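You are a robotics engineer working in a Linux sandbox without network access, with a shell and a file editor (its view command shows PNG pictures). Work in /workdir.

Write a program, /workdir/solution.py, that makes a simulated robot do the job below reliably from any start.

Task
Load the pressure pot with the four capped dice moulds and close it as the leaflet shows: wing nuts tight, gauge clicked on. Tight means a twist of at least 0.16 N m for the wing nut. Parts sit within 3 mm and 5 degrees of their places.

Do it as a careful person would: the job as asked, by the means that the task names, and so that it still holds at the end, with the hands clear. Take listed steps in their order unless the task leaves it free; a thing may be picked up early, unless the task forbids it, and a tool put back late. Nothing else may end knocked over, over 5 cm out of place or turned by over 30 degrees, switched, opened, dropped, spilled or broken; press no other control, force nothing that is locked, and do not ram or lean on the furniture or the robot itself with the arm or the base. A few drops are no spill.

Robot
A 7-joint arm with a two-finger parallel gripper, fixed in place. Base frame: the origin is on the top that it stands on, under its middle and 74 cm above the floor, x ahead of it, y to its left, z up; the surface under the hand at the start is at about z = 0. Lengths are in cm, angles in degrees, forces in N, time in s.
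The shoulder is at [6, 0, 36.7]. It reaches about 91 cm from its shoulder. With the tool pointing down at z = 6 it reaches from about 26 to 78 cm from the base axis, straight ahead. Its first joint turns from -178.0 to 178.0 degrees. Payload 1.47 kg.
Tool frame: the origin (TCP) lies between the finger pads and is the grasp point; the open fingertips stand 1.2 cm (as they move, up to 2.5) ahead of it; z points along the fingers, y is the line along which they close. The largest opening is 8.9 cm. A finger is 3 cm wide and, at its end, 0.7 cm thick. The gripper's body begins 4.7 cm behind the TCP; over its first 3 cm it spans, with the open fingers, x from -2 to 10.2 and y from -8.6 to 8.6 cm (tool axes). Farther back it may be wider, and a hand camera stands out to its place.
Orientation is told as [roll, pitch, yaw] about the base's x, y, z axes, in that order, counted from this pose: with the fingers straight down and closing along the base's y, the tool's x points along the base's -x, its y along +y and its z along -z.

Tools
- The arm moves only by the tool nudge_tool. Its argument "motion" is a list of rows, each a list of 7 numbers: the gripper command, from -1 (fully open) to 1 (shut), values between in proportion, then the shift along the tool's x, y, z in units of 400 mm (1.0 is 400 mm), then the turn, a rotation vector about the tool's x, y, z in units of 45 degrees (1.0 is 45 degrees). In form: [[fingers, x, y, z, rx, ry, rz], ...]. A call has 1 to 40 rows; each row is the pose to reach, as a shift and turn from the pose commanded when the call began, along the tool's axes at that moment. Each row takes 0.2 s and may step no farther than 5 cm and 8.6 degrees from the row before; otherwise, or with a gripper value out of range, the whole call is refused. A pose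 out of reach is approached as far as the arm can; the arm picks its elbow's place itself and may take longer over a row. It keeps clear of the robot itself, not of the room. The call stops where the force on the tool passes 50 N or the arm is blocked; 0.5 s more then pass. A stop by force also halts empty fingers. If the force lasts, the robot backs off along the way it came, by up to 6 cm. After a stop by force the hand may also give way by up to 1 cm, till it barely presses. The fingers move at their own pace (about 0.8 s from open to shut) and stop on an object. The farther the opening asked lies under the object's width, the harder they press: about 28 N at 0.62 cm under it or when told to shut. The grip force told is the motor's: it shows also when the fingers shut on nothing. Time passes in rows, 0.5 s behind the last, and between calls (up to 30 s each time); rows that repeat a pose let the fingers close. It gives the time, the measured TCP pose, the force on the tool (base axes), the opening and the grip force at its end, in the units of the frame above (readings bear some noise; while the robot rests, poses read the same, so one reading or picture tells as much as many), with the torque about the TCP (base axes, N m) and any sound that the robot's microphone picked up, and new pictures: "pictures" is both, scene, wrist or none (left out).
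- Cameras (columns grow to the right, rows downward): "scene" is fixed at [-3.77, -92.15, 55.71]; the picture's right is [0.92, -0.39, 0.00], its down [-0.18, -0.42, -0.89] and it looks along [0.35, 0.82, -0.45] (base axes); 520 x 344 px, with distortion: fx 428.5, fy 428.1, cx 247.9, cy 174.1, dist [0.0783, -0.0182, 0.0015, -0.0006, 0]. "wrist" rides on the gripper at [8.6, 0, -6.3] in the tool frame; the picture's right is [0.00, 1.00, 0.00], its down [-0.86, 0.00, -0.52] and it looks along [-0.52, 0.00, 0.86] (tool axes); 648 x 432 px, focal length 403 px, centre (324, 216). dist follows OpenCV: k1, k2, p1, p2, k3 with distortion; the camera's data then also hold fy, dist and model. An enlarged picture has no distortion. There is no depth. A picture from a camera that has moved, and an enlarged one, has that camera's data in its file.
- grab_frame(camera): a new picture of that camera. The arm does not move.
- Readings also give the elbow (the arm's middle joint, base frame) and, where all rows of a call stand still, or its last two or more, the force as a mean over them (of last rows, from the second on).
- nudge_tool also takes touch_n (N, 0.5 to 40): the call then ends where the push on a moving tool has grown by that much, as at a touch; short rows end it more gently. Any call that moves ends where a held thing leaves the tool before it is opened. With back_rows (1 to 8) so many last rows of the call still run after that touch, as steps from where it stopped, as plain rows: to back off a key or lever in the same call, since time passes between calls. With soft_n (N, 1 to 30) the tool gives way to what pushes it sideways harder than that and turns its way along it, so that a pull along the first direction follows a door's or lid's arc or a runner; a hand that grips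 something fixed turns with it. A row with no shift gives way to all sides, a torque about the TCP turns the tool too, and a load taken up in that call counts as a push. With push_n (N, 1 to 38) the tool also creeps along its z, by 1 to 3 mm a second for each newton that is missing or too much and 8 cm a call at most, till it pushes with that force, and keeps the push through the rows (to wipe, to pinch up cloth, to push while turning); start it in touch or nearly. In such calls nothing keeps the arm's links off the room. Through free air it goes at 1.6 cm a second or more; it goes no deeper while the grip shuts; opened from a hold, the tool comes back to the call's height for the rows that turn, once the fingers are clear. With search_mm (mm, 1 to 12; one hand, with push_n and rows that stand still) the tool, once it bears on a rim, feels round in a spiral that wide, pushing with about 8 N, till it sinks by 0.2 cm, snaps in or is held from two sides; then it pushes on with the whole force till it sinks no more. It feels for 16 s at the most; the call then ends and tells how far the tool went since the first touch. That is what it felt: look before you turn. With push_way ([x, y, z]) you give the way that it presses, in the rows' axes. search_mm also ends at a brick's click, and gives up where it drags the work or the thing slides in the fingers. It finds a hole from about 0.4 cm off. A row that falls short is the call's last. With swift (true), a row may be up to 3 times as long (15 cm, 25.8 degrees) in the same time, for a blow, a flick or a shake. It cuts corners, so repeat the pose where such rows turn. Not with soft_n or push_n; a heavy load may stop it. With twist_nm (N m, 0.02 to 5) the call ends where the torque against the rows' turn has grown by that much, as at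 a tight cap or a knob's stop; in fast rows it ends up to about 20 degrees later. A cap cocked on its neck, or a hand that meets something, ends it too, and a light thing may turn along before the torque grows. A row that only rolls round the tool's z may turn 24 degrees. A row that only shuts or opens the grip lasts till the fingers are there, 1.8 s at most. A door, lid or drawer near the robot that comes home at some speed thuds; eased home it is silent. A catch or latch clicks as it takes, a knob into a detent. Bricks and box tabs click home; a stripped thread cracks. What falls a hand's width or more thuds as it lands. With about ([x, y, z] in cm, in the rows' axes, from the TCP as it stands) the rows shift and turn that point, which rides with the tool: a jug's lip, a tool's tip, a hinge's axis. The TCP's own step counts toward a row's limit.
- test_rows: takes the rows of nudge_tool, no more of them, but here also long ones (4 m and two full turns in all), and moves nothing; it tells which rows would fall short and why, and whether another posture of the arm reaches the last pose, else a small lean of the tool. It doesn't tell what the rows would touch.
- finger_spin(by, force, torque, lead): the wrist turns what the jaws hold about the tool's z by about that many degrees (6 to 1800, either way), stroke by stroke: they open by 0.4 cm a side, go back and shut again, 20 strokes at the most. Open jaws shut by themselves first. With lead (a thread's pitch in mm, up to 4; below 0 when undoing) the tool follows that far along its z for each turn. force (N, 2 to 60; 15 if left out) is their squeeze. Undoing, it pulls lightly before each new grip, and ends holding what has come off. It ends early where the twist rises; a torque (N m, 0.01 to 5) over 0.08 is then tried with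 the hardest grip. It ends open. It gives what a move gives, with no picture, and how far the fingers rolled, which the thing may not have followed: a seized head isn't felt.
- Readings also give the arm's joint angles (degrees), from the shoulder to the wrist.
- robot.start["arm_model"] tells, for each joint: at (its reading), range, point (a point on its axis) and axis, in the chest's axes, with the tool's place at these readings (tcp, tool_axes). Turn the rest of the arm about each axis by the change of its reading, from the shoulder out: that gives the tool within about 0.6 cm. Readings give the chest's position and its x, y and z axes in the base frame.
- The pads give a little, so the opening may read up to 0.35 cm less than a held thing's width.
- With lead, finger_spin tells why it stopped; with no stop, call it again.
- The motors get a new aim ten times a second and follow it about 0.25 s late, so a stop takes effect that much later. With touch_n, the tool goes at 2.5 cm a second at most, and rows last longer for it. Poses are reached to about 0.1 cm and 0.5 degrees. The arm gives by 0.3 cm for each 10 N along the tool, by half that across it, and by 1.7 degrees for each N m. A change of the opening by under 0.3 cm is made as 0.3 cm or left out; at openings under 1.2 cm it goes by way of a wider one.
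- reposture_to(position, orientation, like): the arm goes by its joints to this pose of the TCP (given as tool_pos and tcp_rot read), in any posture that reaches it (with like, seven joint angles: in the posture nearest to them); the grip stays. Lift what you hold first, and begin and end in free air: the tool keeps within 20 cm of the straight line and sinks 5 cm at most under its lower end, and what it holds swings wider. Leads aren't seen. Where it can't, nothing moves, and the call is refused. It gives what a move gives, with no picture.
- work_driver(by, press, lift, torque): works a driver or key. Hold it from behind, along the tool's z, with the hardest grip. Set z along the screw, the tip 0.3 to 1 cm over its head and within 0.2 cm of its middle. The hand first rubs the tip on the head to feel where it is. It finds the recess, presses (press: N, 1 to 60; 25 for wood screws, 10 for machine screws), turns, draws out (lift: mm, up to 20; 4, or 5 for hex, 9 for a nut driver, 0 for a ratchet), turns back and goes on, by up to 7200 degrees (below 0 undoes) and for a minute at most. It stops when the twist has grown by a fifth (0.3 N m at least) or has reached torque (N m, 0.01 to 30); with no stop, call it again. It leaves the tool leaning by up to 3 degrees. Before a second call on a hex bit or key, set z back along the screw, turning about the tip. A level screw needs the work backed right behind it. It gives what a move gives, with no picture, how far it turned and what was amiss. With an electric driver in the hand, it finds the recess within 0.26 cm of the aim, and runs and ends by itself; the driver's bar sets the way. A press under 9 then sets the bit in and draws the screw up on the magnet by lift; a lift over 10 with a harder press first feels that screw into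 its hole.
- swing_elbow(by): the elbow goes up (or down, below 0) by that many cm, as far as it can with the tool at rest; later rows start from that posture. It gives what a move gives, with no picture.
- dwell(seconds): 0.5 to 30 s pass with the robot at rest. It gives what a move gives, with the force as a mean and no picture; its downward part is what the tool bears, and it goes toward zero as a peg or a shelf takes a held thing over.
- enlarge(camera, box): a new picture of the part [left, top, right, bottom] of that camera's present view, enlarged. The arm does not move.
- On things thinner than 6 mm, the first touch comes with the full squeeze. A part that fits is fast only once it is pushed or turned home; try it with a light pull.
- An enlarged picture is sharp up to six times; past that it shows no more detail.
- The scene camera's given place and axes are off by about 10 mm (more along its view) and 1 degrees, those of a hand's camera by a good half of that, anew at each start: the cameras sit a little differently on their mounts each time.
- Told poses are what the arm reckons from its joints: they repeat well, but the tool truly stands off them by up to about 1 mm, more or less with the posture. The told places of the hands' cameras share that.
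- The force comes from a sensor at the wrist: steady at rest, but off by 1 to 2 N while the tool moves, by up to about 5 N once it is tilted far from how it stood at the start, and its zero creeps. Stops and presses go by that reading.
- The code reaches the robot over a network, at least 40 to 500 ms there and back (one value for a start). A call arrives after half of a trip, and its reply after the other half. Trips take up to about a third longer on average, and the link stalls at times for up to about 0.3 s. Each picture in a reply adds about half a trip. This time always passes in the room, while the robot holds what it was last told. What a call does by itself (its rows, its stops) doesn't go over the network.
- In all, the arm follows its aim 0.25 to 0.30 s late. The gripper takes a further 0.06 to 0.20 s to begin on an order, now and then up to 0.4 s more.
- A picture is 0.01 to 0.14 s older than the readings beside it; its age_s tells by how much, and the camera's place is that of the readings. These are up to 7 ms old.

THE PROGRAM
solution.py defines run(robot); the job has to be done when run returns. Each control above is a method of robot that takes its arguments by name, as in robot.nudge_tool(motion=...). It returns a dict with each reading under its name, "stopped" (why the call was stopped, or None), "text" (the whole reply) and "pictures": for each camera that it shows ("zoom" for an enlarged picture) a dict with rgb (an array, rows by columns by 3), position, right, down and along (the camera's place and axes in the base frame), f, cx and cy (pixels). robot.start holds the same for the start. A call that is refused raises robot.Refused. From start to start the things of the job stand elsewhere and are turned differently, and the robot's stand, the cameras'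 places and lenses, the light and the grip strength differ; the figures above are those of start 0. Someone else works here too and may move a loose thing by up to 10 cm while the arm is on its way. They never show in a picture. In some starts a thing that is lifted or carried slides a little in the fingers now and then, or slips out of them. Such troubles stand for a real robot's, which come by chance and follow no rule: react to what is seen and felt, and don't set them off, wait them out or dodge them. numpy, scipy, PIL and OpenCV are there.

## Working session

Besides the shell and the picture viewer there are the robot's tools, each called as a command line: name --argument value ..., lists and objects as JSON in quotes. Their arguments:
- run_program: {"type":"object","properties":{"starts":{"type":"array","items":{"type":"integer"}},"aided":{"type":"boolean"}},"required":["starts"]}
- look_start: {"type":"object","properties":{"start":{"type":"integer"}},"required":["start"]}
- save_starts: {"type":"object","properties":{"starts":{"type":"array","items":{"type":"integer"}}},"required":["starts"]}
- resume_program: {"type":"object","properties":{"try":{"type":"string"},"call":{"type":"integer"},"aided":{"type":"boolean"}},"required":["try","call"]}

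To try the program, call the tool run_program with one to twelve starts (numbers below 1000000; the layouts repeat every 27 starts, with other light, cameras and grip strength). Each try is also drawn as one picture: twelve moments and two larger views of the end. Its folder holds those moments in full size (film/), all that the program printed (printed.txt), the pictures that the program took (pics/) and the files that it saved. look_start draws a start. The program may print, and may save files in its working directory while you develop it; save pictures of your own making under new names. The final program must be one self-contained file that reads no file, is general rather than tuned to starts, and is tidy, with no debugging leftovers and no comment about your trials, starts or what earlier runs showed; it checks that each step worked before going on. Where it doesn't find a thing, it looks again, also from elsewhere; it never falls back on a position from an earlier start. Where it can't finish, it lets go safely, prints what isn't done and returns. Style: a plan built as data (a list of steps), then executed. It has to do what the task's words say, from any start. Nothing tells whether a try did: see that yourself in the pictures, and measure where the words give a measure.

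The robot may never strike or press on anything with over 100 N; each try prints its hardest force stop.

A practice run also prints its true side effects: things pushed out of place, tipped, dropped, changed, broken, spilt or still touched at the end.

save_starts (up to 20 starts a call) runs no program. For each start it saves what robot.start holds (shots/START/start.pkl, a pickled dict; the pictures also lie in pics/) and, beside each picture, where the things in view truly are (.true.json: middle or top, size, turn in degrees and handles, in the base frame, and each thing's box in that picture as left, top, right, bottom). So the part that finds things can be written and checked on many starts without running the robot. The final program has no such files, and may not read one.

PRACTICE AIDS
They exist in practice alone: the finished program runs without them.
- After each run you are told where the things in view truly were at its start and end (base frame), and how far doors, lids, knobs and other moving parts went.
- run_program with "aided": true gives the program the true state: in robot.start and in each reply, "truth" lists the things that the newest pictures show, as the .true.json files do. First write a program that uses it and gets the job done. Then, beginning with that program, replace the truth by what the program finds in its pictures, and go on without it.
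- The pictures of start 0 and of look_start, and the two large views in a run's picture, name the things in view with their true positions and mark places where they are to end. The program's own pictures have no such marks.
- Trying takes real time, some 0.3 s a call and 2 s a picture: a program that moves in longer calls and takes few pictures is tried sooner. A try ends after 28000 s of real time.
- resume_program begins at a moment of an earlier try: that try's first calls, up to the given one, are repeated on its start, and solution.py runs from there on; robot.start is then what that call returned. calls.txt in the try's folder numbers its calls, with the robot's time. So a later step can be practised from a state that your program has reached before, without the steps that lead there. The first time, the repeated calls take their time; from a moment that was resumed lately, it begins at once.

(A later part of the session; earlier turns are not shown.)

```bash
cd /workdir && ls && wc -l src/* && cat build.sh && cat src/a_head.py src/b_shapes.py
```

```text
__pycache__
at.py
build.sh
cal0.py
dev.py
ed.py
kin.py
kin0.py
lib.py
m0.npy
meas.py
mont.py
o1.txt
o2.txt
off.py
pics
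runs
shots
sl.sh
solution.py
src
start0
t1.py
t10.py
t11.py
t12.py
t13.py
t14.py
t15.py
t16.py
t17.py
t18.py
t19.py
t2.py
t3.py
t4.py
t5.py
t6.py
t7.py
t8.py
t9.py
tab.py
x1.py
x2.py
x3.py
x_collect.py
   56 src/DEBUG.py
   97 src/a_head.py
  300 src/b_shapes.py
   66 src/c_kin.py
  192 src/d_fit.py
  250 src/e_arm.py
  186 src/f_grasp.py
  149 src/g_find.py
  198 src/h_bench.py
  242 src/i_hand.py
  158 src/j_job.py
 1894 total
#!/bin/bash
# lib.py = all sources + debug; solution.py = lib + experiment file, or (no argument) the final program without DEV lines
cd /workdir; cat src/[a-z]_*.py src/DEBUG.py > lib.py
if [ -n "$1" ]; then cat lib.py "$1" > solution.py; else cat src/[a-z]_*.py | grep -v '# DEV$' > solution.py; fi
"""Loads the pressure pot with its four capped dice moulds and closes it as the leaflet shows.

Lengths are in cm and angles in degrees; a pose is a 4 x 4 matrix in the base frame.
Things are found by fitting the edges of their shapes to pictures from the wrist camera.
"""
import copy
import heapq
import itertools
from collections import deque
from dataclasses import dataclass, field, replace
from functools import cached_property, lru_cache

import cv2
import numpy as np
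from numpy.lib.stride_tricks import sliding_window_view
from scipy.spatial import ConvexHull
from scipy.spatial.transform import Rotation

X, Y, Z = np.eye(3)


class Trouble(Exception):
    """A step did not work out."""


# ---------------------------------------------------------------- poses

def shift(x=0.0, y=0.0, z=0.0):
    pose = np.eye(4)
    pose[:3, 3] = x, y, z
    return pose


def turn(axis, angle):
    pose = np.eye(4)
    pose[:3, :3] = cv2.Rodrigues(np.radians(angle) * np.asarray(axis, float))[0]
    return pose


def placed(pose, position):
    pose = pose.copy()
    pose[:3, 3] = position
    return pose


def inverse(pose):
    back = np.eye(4)
    back[:3, :3] = pose[:3, :3].T
    back[:3, 3] = -pose[:3, :3].T @ pose[:3, 3]
    return back


def apply(pose, points):
    return np.asarray(points, float) @ pose[:3, :3].T + pose[:3, 3]


def unit(vector):
    return vector / np.maximum(np.linalg.norm(vector, axis=-1, keepdims=True), 1e-9)


def wrap(angle, period=360.0):
    return (angle + period / 2) % period - period / 2


def bearing(vector):
    return float(np.degrees(np.arctan2(vector[1], vector[0])))


def angle_between(a, b):
    return float(np.degrees(np.arccos(np.clip(unit(a) @ unit(b), -1, 1))))


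def tilt_of(pose):
    return angle_between(pose[:3, 2], Z)


def turn_vector(pose):
    return Rotation.from_matrix(pose[:3, :3]).as_rotvec(degrees=True)


def righting(axis, toward=Z):
    """The shortest turn that brings one direction to another."""
    about = np.cross(axis, toward)
    return turn(unit(about) if np.linalg.norm(about) > 1e-6 else X, angle_between(axis, toward))


def upright(pose):
    return placed(righting(pose[:3, 2]) @ pose, pose[:3, 3])


def apart(a, b):
    """The level distance between two poses."""
    return float(np.linalg.norm(a[:2, 3] - b[:2, 3]))


DOWN = turn(Y, 180)


# ---------------------------------------------------------------- shapes

SKIN = 0.03


@dataclass
class Tube:
    """An upright cylinder, hollow if it has a bore."""
    radius: float
    low: float
    high: float
    bore: float = 0.0
    at: tuple = (0.0, 0.0)

    def gap(self, points):
        r = np.sqrt((points[..., 0] - self.at[0]) ** 2 + (points[..., 1] - self.at[1]) ** 2)
        side = np.maximum(r - self.radius, self.bore - r) if self.bore else r - self.radius
        end = np.maximum(points[..., 2] - self.high, self.low - points[..., 2])
        return np.where((side > 0) & (end > 0), np.sqrt(side * side + end * end), np.maximum(side, end))

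    def hides(self, points, rays):
        start, way = points[:, :2] - self.at, rays[:, :2]
        a, b = np.maximum((way * way).sum(1), 1e-9), (start * way).sum(1)

        def span(radius):
            root = np.sqrt(np.maximum(b * b - a * ((start * start).sum(1) - radius ** 2), 0))
            return (-b - root) / a, (-b + root) / a

        rise = np.where(np.abs(rays[:, 2]) < 1e-9, 1e-9, rays[:, 2])
        ends = (self.low + SKIN - points[:, 2]) / rise, (self.high - SKIN - points[:, 2]) / rise
        enter, leave = span(self.radius - SKIN)
        enter = np.maximum(np.maximum(enter, np.minimum(*ends)), 0)
        leave = np.minimum(np.minimum(leave, np.maximum(*ends)), 1)
        hit = enter < leave
        if self.bore:
            first, last = span(self.bore + SKIN)
            hit &= (enter < first) | (leave > last)
        return hit

    def skin(self):
        angles = np.linspace(0, 2 * np.pi, max(16, int(5 * self.radius)), endpoint=False)
        return np.array([(self.at[0] + self.radius * np.cos(a), self.at[1] + self.radius * np.sin(a), z)
                         for a in angles for z in (self.low, self.high)])


class Hull:
    """The convex body round some corners."""

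    def __init__(self, corners):
        self.corners = np.array(corners, float)
        self.planes = np.unique(ConvexHull(self.corners).equations.round(6), axis=0)

    def gap(self, points):
        return (self.planes[:, :3] @ points.reshape(-1, 3).T + self.planes[:, 3:]).max(0).reshape(points.shape[:-1])

    def hides(self, points, rays):
        height = points @ self.planes[:, :3].T + self.planes[:, 3] + SKIN
        rate = rays @ self.planes[:, :3].T
        at = -height / np.where(np.abs(rate) < 1e-9, 1e-9, rate)
        return np.where(rate < 0, at, 0).max(1).clip(0) < np.where(rate >= 0, at, 1).min(1).clip(None, 1)

    def skin(self):
        return self.corners


def box(xs, ys, zs):
    return Hull(list(itertools.product(xs, ys, zs)))


ANY, DARK, BRIGHT, RED, PURPLE, BLUE, YELLOW = np.array(
    [(0, 0, 0), (-1, -1, -1), (1, 1, 1), (1, -1, 0), (1, -2, 1), (-1, -1, 1), (1, 1, -2)], float)


def stroke(a, b, tint=ANY, pitch=0.14):
    """A straight edge, as rows of a point, the direction there and the tint that shows on its left."""
    a, b = np.array(a, float), np.array(b, float)
    count = max(2, int(np.linalg.norm(b - a) / pitch))
    return np.c_[a + np.outer((np.arange(count) + 0.5) / count, b - a), np.tile([*unit(b - a), *tint], (count, 1))]


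def outline(corners, tint=ANY, pitch=0.14, closed=True):
    return np.vstack([stroke(a, b, tint, pitch) for a, b in zip(corners, corners[1:] + corners[:1] * closed)])


def circle(radius, z, tint=ANY, at=(0, 0)):
    a = np.linspace(0, 2 * np.pi, int(np.clip(42 * radius ** 0.6, 24, 130)), endpoint=False)
    return np.c_[at[0] + radius * np.cos(a), at[1] + radius * np.sin(a), np.full(len(a), z),
                 -np.sin(a), np.cos(a), np.tile([0, *tint], (len(a), 1))]


@dataclass
class Wall:
    """The side of a cylinder, whose two edges lie where the eye's rays graze it."""
    radius: float
    low: float
    high: float
    tint: tuple = (0, 0, 0)
    at: tuple = (0.0, 0.0)

    def edges(self, eye):
        to_eye = eye[:2] - self.at
        if np.linalg.norm(to_eye) < 1.5 * self.radius:
            return []
        swing, strokes = np.arccos(self.radius / np.linalg.norm(to_eye)), []
        for side in (-1, 1):
            a = np.arctan2(to_eye[1], to_eye[0]) + side * swing
            x, y = self.at[0] + self.radius * np.cos(a), self.at[1] + self.radius * np.sin(a)
            strokes.append(stroke(*[(x, y, self.low), (x, y, self.high)][::side], self.tint))
        return strokes


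@dataclass(eq=False)
class Shape:
    """A kind of thing, with its origin in the middle of its foot: its bodies and the edges that show.

    It looks the same again after a turn by its period about its axis.
    """
    name: str
    solids: list
    rims: list = field(default_factory=list)
    walls: list = field(default_factory=list)
    period: float = 0.0

    def __post_init__(self):
        self.skin = np.vstack([solid.skin() for solid in self.solids])
        self.height = self.skin[:, 2].max()
        self.middle = np.array([0, 0, self.height / 2])
        self.radius = np.linalg.norm(self.skin - self.middle, axis=1).max()

    def edges(self, eye):
        """The points of the edges that an eye at this place sees, their directions and their tints."""
        edges = np.vstack(self.rims + [edge for wall in self.walls for edge in wall.edges(eye)])
        rays = eye - edges[:, :3]
        seen = ~self.hides(edges[:, :3], rays) & (np.abs((unit(rays) * edges[:, 3:6]).sum(1)) < 0.93)
        return np.split(edges[seen], 3, axis=1)

    def hides(self, points, rays):
        return np.any([solid.hides(points, rays) for solid in self.solids], axis=0)

    def gap(self, points):
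        return np.min([solid.gap(points) for solid in self.solids], axis=0)


@dataclass(eq=False)
class Thing:
    """A shape in a pose; the doubt is how much farther out its surface may truly be."""
    shape: Shape
    pose: np.ndarray
    doubt: float = 0.0
    score: float = 0.0
    _bounds = (None,)

    @property
    def middle(self):
        return apply(self.pose, self.shape.middle)

    @property
    def skin(self):
        return apply(self.pose, self.shape.skin)

    @property
    def bounds(self):
        """The lowest and the highest corner of a box round it."""
        if self._bounds[0] is not self.pose:
            self._bounds = self.pose, self.skin.min(0) - self.doubt, self.skin.max(0) + self.doubt
        return self._bounds[1:]

    def gap(self, points):
        return self.shape.gap((points - self.pose[:3, 3]) @ self.pose[:3, :3]) - self.doubt

    def hides(self, points, eye):
        back = inverse(self.pose)
        points = apply(back, points)
        return self.shape.hides(points, apply(back, eye) - points)


def diagonals(radius):
    return [(radius * np.cos(a), radius * np.sin(a)) for a in np.radians([45, 135, 225, 315])]


STUDS = diagonals(9.15)
RINGS = diagonals(4.4)
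POT_FLOOR, POT_FLANGE, POT_GASKET, STUD_TOP, POT_BORE = 0.9, 7.7, 7.82, 9.9, 7.4
CARRIER_FLOOR, RING_TOP = 0.4, 1.2
CAP_PLUG = 0.6
COVER_TOP, BLOCK_TOP, BLOCK_HALF = 0.6, 3.6, 1.35
HUB_RADIUS, HUB_TOP = 0.84, 1.1
WING = [(0.8, 0.33), (1.82, 0.87), (2.02, 1.97), (1.88, 2.2), (1.27, 2.2), (0.78, 1.12)]
LABEL = [(-3.5, -6.65, COVER_TOP), (3.5, -6.65, COVER_TOP), (3.5, -4.55, COVER_TOP), (-3.5, -4.55, COVER_TOP)]
RESIN = [(0.87, 0, 2.3), (0, 0.87, 2.3), (-0.87, 0, 2.3), (0, -0.87, 2.3)]

POT = Shape(
    "pot",
    [Tube(7.65, 0, POT_GASKET - 0.1, POT_BORE), Tube(7.65, 0, POT_FLOOR), Tube(10.3, 7.0, POT_FLANGE, POT_BORE)]
    + [Tube(0.4, POT_FLANGE, STUD_TOP, at=at) for at in STUDS],
    [circle(10.27, POT_FLANGE), circle(8.1, POT_GASKET, DARK), circle(7.6, POT_GASKET, BRIGHT)]
    + [circle(0.33, STUD_TOP, at=at) for at in STUDS],
    [Wall(0.4, POT_FLANGE + 0.1, STUD_TOP - 0.1, at=at) for at in STUDS], period=90)
CARRIER = Shape(
    "carrier",
    [Tube(7.15, 0, CARRIER_FLOOR), Tube(0.5, 0, 4.8), Tube(0.9, 4.8, 6.4)]
    + [Tube(2.36, 0, RING_TOP, 2.15, at) for at in RINGS],
    [circle(7.15, CARRIER_FLOOR), circle(0.73, 6.4), circle(0.9, 4.8, DARK)]
    + [circle(radius, RING_TOP, at=at) for at in RINGS for radius in (2.15, 2.36)],
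    [Wall(0.9, 4.8, 6.3, DARK), Wall(0.5, 0.6, 4.7)], period=90)
MOULD = Shape(
    "mould", [Tube(2.0, 0, 2.3), Tube(2.0, 0, 3.0, 1.45)],
    [circle(2.0, 3.0), circle(1.54, 3.0), circle(2.0, 0.05, RED), outline(RESIN)],
    [Wall(2.0, 0.1, 2.9, RED)], period=90)
CAP = Shape(
    "cap", [Tube(2.0, CAP_PLUG, 1.65), Tube(1.86, 1, 1.8), Tube(1.38, 0, 1)],
    [circle(1.85, 1.8), circle(2.0, 1.65), circle(2.0, CAP_PLUG), circle(1.38, 0.05)],
    [Wall(2.0, CAP_PLUG, 1.65, PURPLE)])
COVER = Shape(
    "cover",
    [Tube(10.3, 0, COVER_TOP), box((-BLOCK_HALF, BLOCK_HALF), (-BLOCK_HALF, BLOCK_HALF), (0, BLOCK_TOP)),
     box((-3.6, 3.6), (-0.5, 0.5), (1.15, 2.15)), Tube(0.45, 0, 4.9)],
    [circle(10.3, COVER_TOP), circle(0.45, 4.8), outline(LABEL, YELLOW, 0.3),
     outline([(x, y, BLOCK_TOP) for x, y in diagonals(BLOCK_HALF * 2 ** 0.5)], pitch=0.2)]
    + [circle(0.42, COVER_TOP, at=at) for at in STUDS],
    [Wall(0.45, BLOCK_TOP + 0.1, 4.8)], period=360)
NUT = Shape(
    "wing nut",
    [Tube(HUB_RADIUS, 0, HUB_TOP, 0.42)]
    + [Hull([(side * x, y, z) for x, z in WING for y in (-0.19, 0.19)]) for side in (-1, 1)],
    [circle(HUB_RADIUS, 0.03), circle(HUB_RADIUS, HUB_TOP - 0.03), circle(0.52, 0.0), circle(0.52, HUB_TOP)]
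    + [outline([(side * x, y, z) for x, z in WING], closed=False) for side in (-1, 1) for y in (-0.19, 0.19)],
    [Wall(HUB_RADIUS, 0.05, HUB_TOP - 0.05)], period=180)
GAUGE = Shape(
    "gauge", [Tube(2.2, 1.9, 3.8), Tube(1.2, 0, 2.0)],
    [circle(1.99, 3.8, BRIGHT), circle(2.2, 3.65), circle(2.2, 1.9), circle(1.2, 0.05)],
    [Wall(2.2, 1.9, 3.65, DARK), Wall(1.2, 0.1, 1.3)], period=360)
NEEDLE = 225

STAND = Thing(Shape("robot's stand", [box((-13.5, 12.6), (-16.3, 20.5), (6.8, 10)), Tube(11.5, 0, 7),
                                      Tube(6.4, 10, 11.2, at=(6, 0)), Tube(5.2, 10, 26, at=(6, 0)),
                                      Tube(4.3, 10, 120, at=(-11, 13))]), np.eye(4))
TABLE = Thing(Shape("table", [box((-150, 150), (-150, 150), (-50, 0))]), np.eye(4))

FULL_OPEN = 8.88


def tip_reach(opening):
    """How far the fingertips stand ahead of the TCP: they swing on links as they close."""
    return float(np.sqrt(5.5 ** 2 - (opening / 2 - 0.89) ** 2) - 2.95)


@lru_cache(maxsize=None)
def hand_shape(opening):
    """The gripper in the tool frame, with points all over its surface as its skin."""
    half, tip = opening / 2, tip_reach(opening)
    knuckle = np.interp(opening, (0, 1.8, 4.4, 8.9), (5.3, 5.9, 7.0, 8.6))
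    level = np.interp(opening, (0, 1.8, 4.4, 8.9), (-3.2, -3.4, -4.0, -6.2))
    blocks = []
    for side in (-1, 1):
        for width, section in (
                (1.5, [(half, tip - 3.85), (half, tip), (half + 0.7, tip - 3.85), (half + 0.7, tip)]),
                (1.0, [(half + 0.7, tip - 4), (half + 0.7, tip - 0.9), (half + 1.35, tip - 4), (half + 1.35, tip - 0.9)]),
                (1.45, [(min(half, 2.0), -4.6), (half + 0.4, tip - 3.6), (3.2, -4.6), (half + 1.7, tip - 3.9)]),
                (1.05, [(half + 1, tip - 4.6), (half + 1.3, tip - 3.4), (half + 2.6, tip - 6.3), (half + 3.6, tip - 5.3)]),
                (0.65, [(4.6, level - 3), (half + 3.3, tip - 5.1), (5.4, level - 3), (knuckle, level)])):
            blocks.append(([(x, side * y, z) for x in (-width, width) for y, z in section], 0.45))
    blocks.append(([(x * w, y, z) for x in (-1, 1) for y in (-4.9, 4.9) for w, z in ((3.7, -15), (2.4, -4.5))], 1.0))
    blocks.append((list(itertools.product((-5.6, -3.0), (-1.7, 1.7), (-11.6, -7.9))), 1.0))
    blocks.append(([(x, y, z) for y in (-1.3, 1.3) for x, z in ((7.5, -7.3), (9.6, -6.0), (8.8, -9.4), (10.9, -8.1))], 0.9))
    blocks.append(([(x, y, z) for y in (-0.8, 0.8) for x, z in ((3, -11.7), (8.1, -8.2), (3, -13.1), (8.8, -9.3))], 0.9))
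    skin = []
    for corners, pitch in blocks:
        cube = np.reshape(corners, (2, 2, 2, 3))
        counts = [2 + int(np.linalg.norm(np.diff(cube, axis=axis), axis=-1).max() / pitch) for axis in range(3)]
        weights = [np.linspace((1, 0), (0, 1), count) for count in counts]
        lattice = np.einsum("ia,jb,kc,abcd->ijkd", *weights, cube)
        inner = np.zeros(counts, bool)
        inner[1:-1, 1:-1, 1:-1] = True
        skin.append(lattice[~inner])
    shape = Shape("hand", [Hull(corners) for corners, _ in blocks[:11]])
    shape.skin = np.vstack(skin)
    return shape


def hand_at(pose, opening):
    return Thing(hand_shape(round(float(np.clip(opening, 0, FULL_OPEN)), 1)), pose)


def gaps(points, things, slack=0.0, within=3.0):
    """For each of the things that lie near these points, their least distance less their slack."""
    columns, slack, found = points.T.copy(), np.broadcast_to(slack, len(points)), [within]
    for thing in things:
        low, high = thing.bounds
        near = np.flatnonzero(columns[2] < high[2] + within)
        for axis in (0, 1) * bool(len(near)):
            near = near[np.abs(columns[axis, near] - (low[axis] + high[axis]) / 2) < (high[axis] - low[axis]) / 2 + within]
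        if len(near):
            found.append((thing.gap(points[near]) - slack[near]).min())
    return np.array(found)


def clearance(points, things):
    return float(gaps(points, things).min())
```

```bash
cd /workdir && cat src/d_fit.py
```

```text
# ---------------------------------------------------------------- fitting shapes to pictures

SLIDE = 36


class View:
    """A picture from the wrist camera. The mount is the camera's true pose within its told pose."""

    def __init__(self, picture, hand, mount):
        self.rgb = np.ascontiguousarray(picture["rgb"])
        self.told = np.eye(4)
        self.told[:3] = np.transpose([picture[key] for key in ("right", "down", "along", "position")])
        self.told[:3, :3] = Rotation.from_matrix(self.told[:3, :3]).as_matrix()
        self.focal, self.centre = picture["f"], np.array([picture["cx"], picture["cy"]]) - 0.5
        self.size = np.array(self.rgb.shape[1::-1])
        self.hand, self.mount = hand, mount
        self._maps = {}

    @property
    def camera(self):
        return self.told @ self.mount

    @property
    def eye(self):
        return self.camera[:3, 3]

    def from_hand(self):
        """The same view, told in the tool frame."""
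        view = copy.copy(self)
        view.told, view.hand = inverse(self.hand.pose) @ self.told, replace(self.hand, pose=np.eye(4))
        return view

    def project(self, points):
        local = apply(inverse(self.camera), points)
        return self.centre + self.focal * local[..., :2] / np.maximum(local[..., 2:], 1e-3)

    def ray(self, pixels):
        flat = (np.asarray(pixels, float) - self.centre) / self.focal
        return np.concatenate([flat, np.ones_like(flat[..., :1])], -1) @ self.camera[:3, :3].T

    def at_height(self, pixels, z):
        ray = self.ray(pixels)
        return self.eye + ray * (z - self.eye[2]) / np.minimum(ray[..., 2:], -1e-3)

    def scale(self, point):
        """Pixels per cm at a point."""
        return self.focal / max(apply(inverse(self.camera), point)[2], 1.0)

    def within(self, pixels, margin=3):
        return ((pixels > margin) & (pixels < self.size - 1 - margin)).all(-1)

    @cached_property
    def slopes(self):
        """The colour gradients along the columns and rows, in sixteenths of the picture's grain."""
        smooth = cv2.GaussianBlur(np.sqrt(self.rgb.astype(np.float32) + 16), (0, 0), 1.0)
        slopes = [cv2.Sobel(smooth, cv2.CV_32F, *order) for order in ((1, 0), (0, 1))]
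        grain = np.median(np.linalg.norm(slopes[0][::3, ::3], axis=2)) + 0.12
        return [np.rint(16 / grain * slope).astype(np.int16) for slope in slopes]

    def edge_maps(self, shrink):
        """For each of eight directions, how much (up to 255) each pixel of a shrunk picture looks like an edge across it."""
        if shrink not in self._maps:
            gx, gy = (cv2.GaussianBlur(slope.astype(np.float32), (0, 0), 0.7) / 13 for slope in self.slopes)
            xx, xy, yy = (np.einsum("ijk,ijk->ij", *pair) for pair in ((gx, gx), (gx, gy), (gy, gy)))
            strength, direction = np.hypot(xx - yy, 2 * xy), np.arctan2(2 * xy, xx - yy)
            reach, maps = np.ones((shrink | 1, shrink | 1), np.uint8), []
            for k in range(8):
                match = 255 * strength / (strength + 16) * np.maximum(np.cos(direction - k * np.pi / 4), 0) ** 2
                maps.append(cv2.GaussianBlur(cv2.dilate(match.astype(np.uint8), reach), (0, 0), 0.4 * shrink)[::shrink, ::shrink])
            self._maps[shrink] = np.pad(maps, ((0, 0), (SLIDE, SLIDE + 1), (SLIDE, SLIDE + 1)))
        return self._maps[shrink]

    def edges(self, thing, blockers):
        """The thing's edge points that show: their places, their pixels, and the normals and tints there."""
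        points, ways, tints = thing.shape.edges(apply(inverse(thing.pose), self.eye))
        points, ways = apply(thing.pose, points), ways @ thing.pose[:3, :3].T
        pixels = self.project(points)
        keep = self.within(pixels)
        for other in blockers:
            if other is not thing and keep.any() and self._in_line(other, thing):
                keep[keep] = ~other.hides(points[keep], self.eye)
        along = unit(self.project(points + 0.01 * ways) - pixels)
        return points[keep], pixels[keep], along[keep, ::-1] * (1, -1), tints[keep]

    def _in_line(self, other, thing):
        line = thing.middle - self.eye
        nearest = self.eye + line * np.clip((other.middle - self.eye) @ line / (line @ line), 0, 1)
        return np.linalg.norm(other.middle - nearest) < other.shape.radius + thing.shape.radius

    def seek(self, pixels, normals, tints, reach):
        """How far along each normal the best edge lies, and how clear it is."""
        offsets = np.linspace(-reach, reach, 2 * int(np.ceil(min(reach, 9) * 2)) + 1)
        tangents = normals[:, ::-1] * (-1, 1)
        across, along = 0, 0
        for aside in (-1.5, 0, 1.5):
            grid = ((pixels + aside * tangents)[:, None] + offsets[:, None] * normals[:, None]).astype(np.float32)
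            gx, gy = (cv2.remap(slope, grid, None, cv2.INTER_LINEAR) / 16 for slope in self.slopes)
            across = across + (gx * normals[:, :1, None] + gy * normals[:, 1:, None]) / 3
            along = along + (gx * tangents[:, :1, None] + gy * tangents[:, 1:, None]) / 3
        strength = np.linalg.norm(across, axis=2)
        pure = np.maximum(strength - 1.2 * np.linalg.norm(along, axis=2), 0)
        clear = pure ** 2 / (pure ** 2 + 6) * ((across * tints[:, None]).sum(2) >= 0)
        peak = np.zeros(strength.shape, bool)
        peak[:, 1:-1] = (strength[:, 1:-1] >= strength[:, :-2]) & (strength[:, 1:-1] > strength[:, 2:])
        merit = peak * clear * strength ** 0.25 * np.exp(-(offsets / reach) ** 2)
        rows, best = np.arange(len(pixels)), merit.argmax(1).clip(1, len(offsets) - 2)
        before, top, after = (strength[rows, best + k] for k in (-1, 0, 1))
        part = (0.5 * (after - before) / np.maximum(2 * top - before - after, 1e-6)).clip(-0.5, 0.5)
        return offsets[best] + part * (offsets[1] - offsets[0]), (clear * peak)[rows, best]

    def sweep(self, pixels, normals, scale, span):
        """Slides an outline over the picture, up to span cm: how well it fits at best, and by what shift."""
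        shrink = max(1, int(round(0.09 * scale)))
        pad = min(int(np.ceil(span * scale / shrink)), SLIDE)
        windows = sliding_window_view(self.edge_maps(shrink), (2 * pad + 1,) * 2, (1, 2))
        cells = np.round(pixels / shrink).astype(int) + SLIDE - pad
        bins = np.round(np.arctan2(normals[:, 1], normals[:, 0]) * 8 / np.pi).astype(int) % 8
        fits = windows[bins, cells[:, 1], cells[:, 0]].sum(0, np.int32) / (255 * len(pixels))
        row, column = np.unravel_index(fits.argmax(), fits.shape)
        return float(fits[row, column]), shrink * (np.array([column, row]) - pad)


FREE = (3, 3, 3, 40, 40, 40)
STANDING = (3, 3, 0.005, 0.01, 0.01, 40)
FINE = (0.25, 0.18, 0.12, 0.08, 0.06, 0.06)


def refine(thing, views, blockers=(), leeway=FREE, reaches=FINE, mount=False):
    """Pulls the thing's pose (and the camera's mount, if asked) onto the edges in the views.

    The leeway says how far it may shift along and turn about the base's axes. Each reach is one round; in the
    long ones the outline slides as a whole. Sets the thing's score: the share of its edges that were found.
    """
    stiffness = 1 / np.r_[leeway[:3], np.radians(leeway[3:]), np.array([0.6] * 3 + [0.012] * 3) * (mount or 1e-6)] ** 2
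    moved, thing.score = np.zeros(12), 0.0
    for reach in reaches:
        rows, misses, weights, found, total = [], [], [], 0.0, 0
        for view in views:
            points, pixels, normals, tints = view.edges(thing, [*blockers, view.hand])
            if len(points) < 10:
                continue
            scale = view.scale(thing.middle)
            if reach > 0.45:
                fit, slide = view.sweep(pixels, normals, scale, reach)
                offsets, clear = normals @ slide, np.full(len(points), fit)
                found += clear.sum()
            else:
                offsets, clear = view.seek(pixels, normals, tints, max(reach * scale, 2.5))
                found += (clear * np.exp(-(offsets / max(1.5, 0.05 * scale)) ** 2)).sum()
            local = apply(inverse(view.camera), points)
            pull = np.c_[normals, -(normals * local[:, :2]).sum(1) / local[:, 2]] * view.focal / local[:, 2:] / scale
            push = pull @ view.camera[:3, :3].T
            rows.append(np.c_[push, np.cross(points - thing.middle, push), -pull, -np.cross(local, pull)])
            misses.append(offsets / scale)
            weights.append(clear / (0.03 + 0.5 / scale) ** 2 / max(1, len(points) / 60))
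            total += len(points)
        if not rows:
            break
        rows, misses, weights = np.vstack(rows), np.concatenate(misses), np.concatenate(weights)
        if reach > 0.45:
            rows[:, 3:6], weights = 0, weights / 100
        step = np.zeros(12)
        for _ in range(4):
            trust = weights / (1 + ((misses - rows @ step) / (0.4 * reach)) ** 2)
            step = np.linalg.solve(rows.T @ (rows * trust[:, None]) + np.diag(stiffness),
                                   rows.T @ (trust * misses) - stiffness * moved)
        moved += step
        middle = thing.middle
        thing.pose = shift(*middle + step[:3]) @ turn(step[3:6], np.degrees(1)) @ shift(*-middle) @ thing.pose
        if mount:
            views[0].mount[:] = views[0].mount @ placed(turn(step[9:], np.degrees(1)), step[6:9])
        thing.score = found / total
    return thing


def locate(shape, views, middle, attitudes, blockers=(), span=1.0, leeway=FREE, tries=3):
    """The best fit of a shape whose middle is near a point and whose attitude is near one of those given."""
    things = [Thing(shape, placed(attitude, middle - attitude[:3, :3] @ shape.middle)) for attitude in attitudes]
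    for thing in things:
        refine(thing, views, blockers if len(things) < 40 else [], leeway, [span])
    things.sort(key=lambda thing: -thing.score)
    return max((refine(thing, views, blockers, leeway) for thing in things[:tries]), key=lambda thing: thing.score)


@lru_cache
def attitudes(shape, tilts):
    """Attitudes with these tilts, close enough together for a fit to find any between them."""
    step = {NUT: 20, POT: 6, COVER: 10, CARRIER: 15, GAUGE: 360}.get(shape, 30)
    spins = range(0, int(shape.period), step) if shape.period else [0]
    return [turn(Z, heading) @ turn(Y, tilt) @ turn(Z, spin) for tilt in tilts for spin in spins
            for heading in np.linspace(0, 360, max(1, int(360 / min(step, 30) * np.sin(np.radians(tilt)))), endpoint=False)]
```

```bash
cd /workdir && cat src/c_kin.py src/e_arm.py
```

```text
# ---------------------------------------------------------------- the arm's kinematics

SHOULDER = np.array([6.0, 0.0, 36.7])
UPPER_ARM = np.array([5.25, 0.0, 29.3])
FOREARM = np.array([7.75, 0.0, -34.25])
WRIST = np.array([7.6, 0.0, -24.68])
LIMITS = np.array([(-175, 175), (-116, 118), (-175, 175), (-3, 181), (-175, 175), (-95, 178), (-175, 175)], float)
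FLANGE = np.diag([1.0, -1.0, -1.0])


def turns(axis, angles):
    return Rotation.from_rotvec(np.outer(angles, axis), degrees=True).as_matrix()


def forward(joints):
    """The tool's poses for rows of joint angles, and balls (middles, radii) that cover the arm's links."""
    q = np.atleast_2d(joints).T
    upper = turns(Z, q[0]) @ turns(Y, q[1]) @ turns(Z, q[2])
    fore = upper @ turns(Y, q[3] - 180)
    hand = fore @ turns(Z, -q[4]) @ turns(Y, q[5])
    elbow = SHOULDER + upper @ UPPER_ARM
    wrist = elbow + fore @ FOREARM
    poses = np.tile(np.eye(4), (q.shape[1], 1, 1))
    poses[:, :3, :3] = hand @ turns(Z, -q[6]) @ FLANGE
    poses[:, :3, 3] = wrist + hand @ WRIST
    balls = [elbow] + [wrist + fore[:, :, 2] * up for up in (24, 16, 8, 0)]
    balls += [wrist + hand @ np.array([7.6, 0, z]) for z in (0, -7.5)]
    return poses, np.stack(balls, 1), np.array([7.0, 5.5, 6.0, 6.5, 6.0, 5.0, 4.5])


def postures(pose, step=3.0):
    """All the joint angles that give this pose of the tool, in steps of the last joint."""
    last = np.arange(-174, 174.1, step)
    hand = pose[:3, :3] @ FLANGE @ turns(Z, last)
    line = pose[:3, 3] - hand @ WRIST - SHOULDER
    upper_length, fore_length = np.linalg.norm(UPPER_ARM), np.linalg.norm(FOREARM)
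    cosine = ((line * line).sum(1) - upper_length ** 2 - fore_length ** 2) / (2 * upper_length * fore_length)
    near = np.abs(cosine) < 1
    if not near.any():
        return np.zeros((0, 7))
    last, hand, line = last[near], hand[near], unit(line[near])
    bend = np.degrees(np.arccos(cosine[near])) - bearing(FOREARM[::-2]) + bearing(UPPER_ARM[::-2])
    fold = turns(Y, bend)
    own = unit(UPPER_ARM + fold @ FOREARM)
    side, across = unit(np.cross(Z, line)), np.broadcast_to(Y, own.shape)
    flat = np.stack([line, side, np.cross(line, side)], -1) @ np.stack([own, across, np.cross(own, across)], 1)
    fore, hinge = (flat @ fold)[:, :, 2], hand[:, :, 1]
    c = (fore * line).sum(1) * (line * hinge).sum(1)
    a, b = (fore * hinge).sum(1) - c, (np.cross(line, fore) * hinge).sum(1)
    ratio = -c / np.maximum(np.hypot(a, b), 1e-9)
    found = []
    for branch in (1, -1):
        swivel = np.arctan2(b, a) + branch * np.arccos(ratio.clip(-1, 1))
        upper = Rotation.from_rotvec(line * swivel[:, None]).as_matrix() @ flat
        rest = (upper @ fold).transpose(0, 2, 1) @ hand
        fifth = np.degrees(np.arctan2(rest[:, 0, 1], rest[:, 1, 1]))
        sixth = np.degrees(np.arctan2(-rest[:, 2, 0], rest[:, 2, 2]))
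        for sign in (1, -1):
            first = np.degrees(np.arctan2(sign * upper[:, 1, 2], sign * upper[:, 0, 2]))
            second = sign * np.degrees(np.arccos(upper[:, 2, 2].clip(-1, 1)))
            third = np.degrees(np.arctan2(sign * upper[:, 2, 1], -sign * upper[:, 2, 0]))
            found.append(np.stack([first, second, third, bend + 180, fifth, sixth, last], 1)[np.abs(ratio) < 1])
    found = np.vstack(found)
    return found[((found > LIMITS[:, 0] + 1) & (found < LIMITS[:, 1] - 1)).all(1)]


# ---------------------------------------------------------------- moving the arm

CAMERA = np.array([8.61, 0.0, -6.3])
HAND_BULK = np.array([(9.3, 0, -7.8, 1), (0, 0, -10, 1), (0, 2.5, -6, 1), (0, -2.5, -6, 1)])
LOOSE_TOP = 5.5
COLUMN = Thing(Shape("arm's column", [Tube(6.0, 10, 44, at=(6, 0))]), np.eye(4))


def strain(joints):
    """A cost for postures near the joints' ends, with the elbow low or far back, or with the wrist or shoulder in line."""
    room = np.minimum(joints - LIMITS[:, 0], LIMITS[:, 1] - joints) * (1, 1, 1, 3, 1, 1, 0.7)
    cost = (12 / (room + 2)).sum(1) + np.maximum(55 - forward(joints)[1][:, 0, 2], 0) / 25
    for bend, twist in ((5, 4), (1, 2)):
        cost += 0.6 * np.exp(-(joints[:, bend] / 12) ** 2) * np.sin(np.radians(joints[:, twist])) ** 4
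    return cost + (np.abs(joints[:, 2]) > 115) + np.maximum(-25 - joints[:, 1], 0) / 25


def link_clearance(joints, things):
    """For each row of joint angles, the least distance from the arm's links to the things and to its shoulder."""
    poses, balls, radii = forward(joints)
    hand = np.concatenate([balls[:, 5:], (HAND_BULK @ poses.transpose(0, 2, 1))[..., :3]], 1)
    housing = SHOULDER + 6 * turns(Z, joints[:, 0])[:, None, :, 1]
    own = [(COLUMN.gap(balls[:, 4:]) - radii[4:]).min(1) + 1, np.linalg.norm(hand - housing, axis=2).min(1) - 13]
    return np.min([(thing.gap(balls) - radii).min(1) for thing in things] + own, axis=0)


def chains(poses, things):
    """Ways to pass through poses that lie close together without changing posture: costs and joint angles."""
    costs = ways = None
    for pose in poses:
        joints = postures(pose)
        if len(joints):
            joints = joints[link_clearance(joints, things) > 0.3]
        if not len(joints):
            return np.zeros(0), np.zeros((0, len(poses), 7))
        if ways is None:
            costs, ways = strain(joints), joints[:, None]
        else:
            jump = np.abs(joints[:, None] - ways[:, -1]).max(2)
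            through = costs + (jump / 30) ** 2
            best = through.argmin(1)
            costs = strain(joints) + through.min(1)
            ways = np.concatenate([ways[best], joints[:, None]], 1)
    order = costs.argsort()
    order = order[np.abs(np.diff(ways[order], axis=1)).max(axis=(1, 2), initial=0) < 50]
    return costs[order] / len(poses), ways[order]


class Arm:
    """The robot's controls, in terms of poses."""

    def __init__(self, robot):
        self.robot = robot
        self.mount = np.eye(4)
        self.held = None
        self.asked = FULL_OPEN
        self.random = np.random.default_rng(0)
        self.rest()
        self.offsets = deque(maxlen=20)
        self.frame = self.view()
        self.camera = inverse(self.pose) @ self.frame.told

    def _read(self, reply):
        self.reply = reply
        attitude = Rotation.from_euler("xyz", reply["tcp_rot"], degrees=True).as_matrix()
        self.pose = shift(*reply["tool_pos"])
        self.pose[:3, :3] = attitude @ DOWN[:3, :3]
        self.joints = np.array(reply["joint angles"], float)
        self.opening = reply["gripper_width"]
        self.force = np.array(reply["contact_force"], float)
        return reply

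    def rest(self, seconds=0.5):
        return self._read(self.robot.dwell(seconds=seconds))

    def rows(self, goal, step=4.0, swing=8.0):
        change = inverse(self.pose) @ goal
        offset, angles = change[:3, 3], turn_vector(change)
        count = int(np.clip(np.ceil(max(np.linalg.norm(offset) / step, np.linalg.norm(angles) / swing)), 1, 36))
        return [self.row(offset * k / count, angles * k / count) for k in range(1, count + 1)]

    def row(self, offset=(0, 0, 0), angles=(0, 0, 0)):
        fingers = np.clip(1 - 2 * self.asked / FULL_OPEN, -1, 1)
        return [float(value) for value in (fingers, *np.divide(offset, 40), *np.divide(angles, 45))]

    def run(self, rows, **options):
        return self._read(self.robot.nudge_tool(motion=rows, pictures="none", **options))

    def move(self, goal, step=4.0, **options):
        rows = self.rows(goal, step)
        return self.run(rows, **options)

    def settle(self, goal, tries=3):
        """Moves to a pose close by and takes up what the arm falls short."""
        for _ in range(tries):
            change = inverse(self.pose) @ goal
            if np.linalg.norm(change[:3, 3]) < 0.065 and np.linalg.norm(turn_vector(change)) < 0.3:
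                break
            self.move(goal, 1.5)

    def roll(self, angle, step, sink=0.0, **options):
        """Turns the tool about its own axis; gives the angle that it went."""
        before, shares = self.pose, np.linspace(0, 1, int(np.ceil(angle / step)) + 1)[1:]
        self.run([self.row(share * sink * Z, share * angle * Z) for share in shares], **options)
        return wrap(bearing((inverse(before) @ self.pose)[:3, 0]) - 90) + 90

    def twist(self):
        """The torque that resists a turn about the tool's axis."""
        return -float(self.pose[:3, 2] @ self.reply["torque"])

    def can_move(self, *goals):
        return not self.robot.test_rows(motion=[self.rows(goal, 400, 720)[0] for goal in goals]).get("would fall short")

    def fingers(self, opening):
        self.asked = float(np.clip(opening, 0, FULL_OPEN))
        return self.run([self.row()] * 3)

    def _view(self, picture):
        """A view whose place agrees with the readings of the tool, which differ a little from the camera's."""
        view = View(picture, hand_at(self.pose, self.opening), self.mount)
        self.offsets.append(view.told[:3, 3] - apply(self.pose, CAMERA))
        view.told[:3, 3] -= np.mean(self.offsets, axis=0)
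        return view

    def view(self):
        return self._view(self.robot.grab_frame(camera="wrist")["pictures"]["wrist"])

    def close_up(self, points, margin=0.8):
        """A view enlarged round some points."""
        view = self.frame
        view.told = self.pose @ self.camera
        pixels = view.project(points)
        low, high = pixels.min(0), pixels.max(0)
        size = (high - low + 2 * margin * view.scale(np.mean(points, 0))) / view.size
        size = np.clip(size.max(), 1 / 5, 1) * view.size
        if size[0] > 0.85 * view.size[0]:
            return self.view()
        corner = ((low + high - size) / 2).clip(0, view.size - size)
        reply = self.robot.enlarge(camera="wrist", box=[int(value) for value in (*corner, *corner + size)])
        return self._view(reply["pictures"]["zoom"])

    def body(self):
        """Points on the hand and on what it holds, in the tool frame."""
        points = hand_at(self.pose, max(self.opening, self.asked)).shape.skin[::3]
        return np.vstack([points, apply(self.held.pose, self.held.shape.skin)]) if self.held else points

    def _way_cost(self, stations, things, margin):
        """The cost of a way through joint space; endless if it comes too near anything."""
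        legs = [np.linspace(a, b, 2 + int(np.abs(b - a).max() / 4)) for a, b in zip(stations, stations[1:])]
        joints = np.vstack(legs)
        poses, body = forward(joints)[0], self.body()
        ends = [stations[0], stations[-1]]
        if link_clearance(joints, things).min() < min(1.0, link_clearance(np.array(ends), things).min()) - 0.3:
            return np.inf

        def room(pose):
            points = apply(pose, body)
            return clearance(points, things + [COLUMN]), points[:, 2].min() - LOOSE_TOP

        at_ends = np.array([room(pose) for pose in poses[[0, -1]]])
        for index in self.random.permutation(len(poses)):
            travel = np.linalg.norm(poses[[0, -1], :3, 3] - poses[index, :3, 3], axis=1)
            if (room(poses[index]) < (at_ends + 0.2 * travel[:, None] - 0.3).min(0).clip(None, margin)).any():
                return np.inf
        cost = sum(np.abs(b - a).max() for a, b in zip(stations, stations[1:])) / 100
        cost += np.linalg.norm(np.diff(poses[:, :3, 3], axis=0), axis=1).sum() / 100
        if self.held:
            cost += max(tilt_of(pose @ self.held.pose) for pose in poses) / 20 + poses[:, 2, 3].max() / 15
        return cost

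    def plan_way(self, goal, things, margin=2.5):
        """Stations in joint space that lead to the goal clear of the things, or None."""
        ends = forward([self.joints, goal])[0]
        best, way = self._way_cost([self.joints, goal], things, margin), [goal]
        if best < np.inf and (not self.held or np.abs(goal - self.joints).max() < 30):
            return way
        options = []
        for height in (17, 22, 28, 36):
            stations = []
            for share in np.linspace(0, 1, 5):
                joints = self.joints + share * (goal - self.joints)
                pose = forward(joints)[0][0]
                if self.held:
                    lean = righting((pose @ self.held.pose)[:3, 2])
                    pose = placed(lean @ pose, pose[:3, 3])
                pose[2, 3] = max(height, ends[0, 2, 3] + share * (ends[1, 2, 3] - ends[0, 2, 3]))
                near = postures(pose)
                if len(near):
                    stations.append(near[np.argmin(np.linalg.norm(near - joints, axis=1) + 10 * strain(near))])
            options += [stations[1:-1], stations] + ([[stations[0], stations[-1]]] if stations else [])
        for attempt in range(160):
            if attempt >= len(options) + 20 and best < np.inf:
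                break
            if attempt < len(options):
                stations = options[attempt]
            else:
                shares = np.sort(self.random.uniform(0.1, 0.9, 1 + attempt % 2))
                stations = self.joints + np.outer(shares, goal - self.joints)
                stations += self.random.normal(0, 12 + attempt / 6, stations.shape) + (0, -8, 0, -8, 0, 0, 0)
                stations = list(stations.clip(LIMITS[:, 0] + 4, LIMITS[:, 1] - 4))
            cost = self._way_cost([self.joints, *stations, goal], things, margin) + 0.05 * len(stations)
            if cost < best:
                best, way = cost, [*stations, goal]
        return way if best < np.inf else None

    def _stride(self, start, end):
        """Goes straight through joint space, in halves if that is too far for one call; says whether it got there."""
        span = np.abs(end - start).max()
        if span < (35 if self.held else 70):
            pose = forward(end)[0][0]
            angles = Rotation.from_matrix(pose[:3, :3] @ DOWN[:3, :3].T).as_euler("xyz", degrees=True)
            try:
                reply = self.robot.reposture_to(position=pose[:3, 3].tolist(), orientation=angles.tolist(), like=end.tolist())
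                return not self._read(reply)["stopped"]
            except self.robot.Refused:
                log("   from", self.joints.round(), self.pose[:3, 3], "to", end.round(), pose[:3, 3])  # DEV
                if span < 8:
                    return False
        return self._stride(start, (start + end) / 2) and self._stride((start + end) / 2, end)

    def travel(self, goal, things):
        """Goes to these joint angles through free air; says whether it got there."""
        way = self.plan_way(goal, things)
        arrived = way is not None and all(self._stride(*leg) for leg in zip([self.joints, *way], way))
        log("  travel", arrived, way and len(way), self.joints.round().astype(int).tolist(), self.pose[:3, 3].round().astype(int).tolist()) if self.held or not arrived else 0  # DEV
        self.rest()
        return arrived

    def go(self, poses, things, then=None):
        """Travels to the first pose, in a posture from which it can go on straight through the others."""
        costs, ways = chains(poses, things)
        costs = costs + np.abs(ways[:, 0] - self.joints).max(1, initial=0) / 150
        if then is not None and len(then):
            costs = costs + np.abs(ways[:, :1] - then).max(2).min(1) / 100
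        for _ in range(4):
            if not np.isfinite(costs).any():
                break
            joints = ways[costs.argmin(), 0]
            if self.travel(joints, things) and (len(poses) == 1 or self.can_move(*poses[1:])):
                return True
            costs[np.abs(ways[:, 0] - joints).max(1) < 20] = np.inf
        return False

    def aim(self, point, distance, heading, lean):
        """The tool's pose in which the camera looks at a point, along a heading and leaning from straight down."""
        camera = self.camera @ self.mount
        attitude = turn(Z, heading) @ turn(Y, angle_between(camera[:3, 2], Z) - lean) @ DOWN
        return placed(attitude, point - attitude[:3, :3] @ (camera[:3, 3] + distance * camera[:3, 2]))
```

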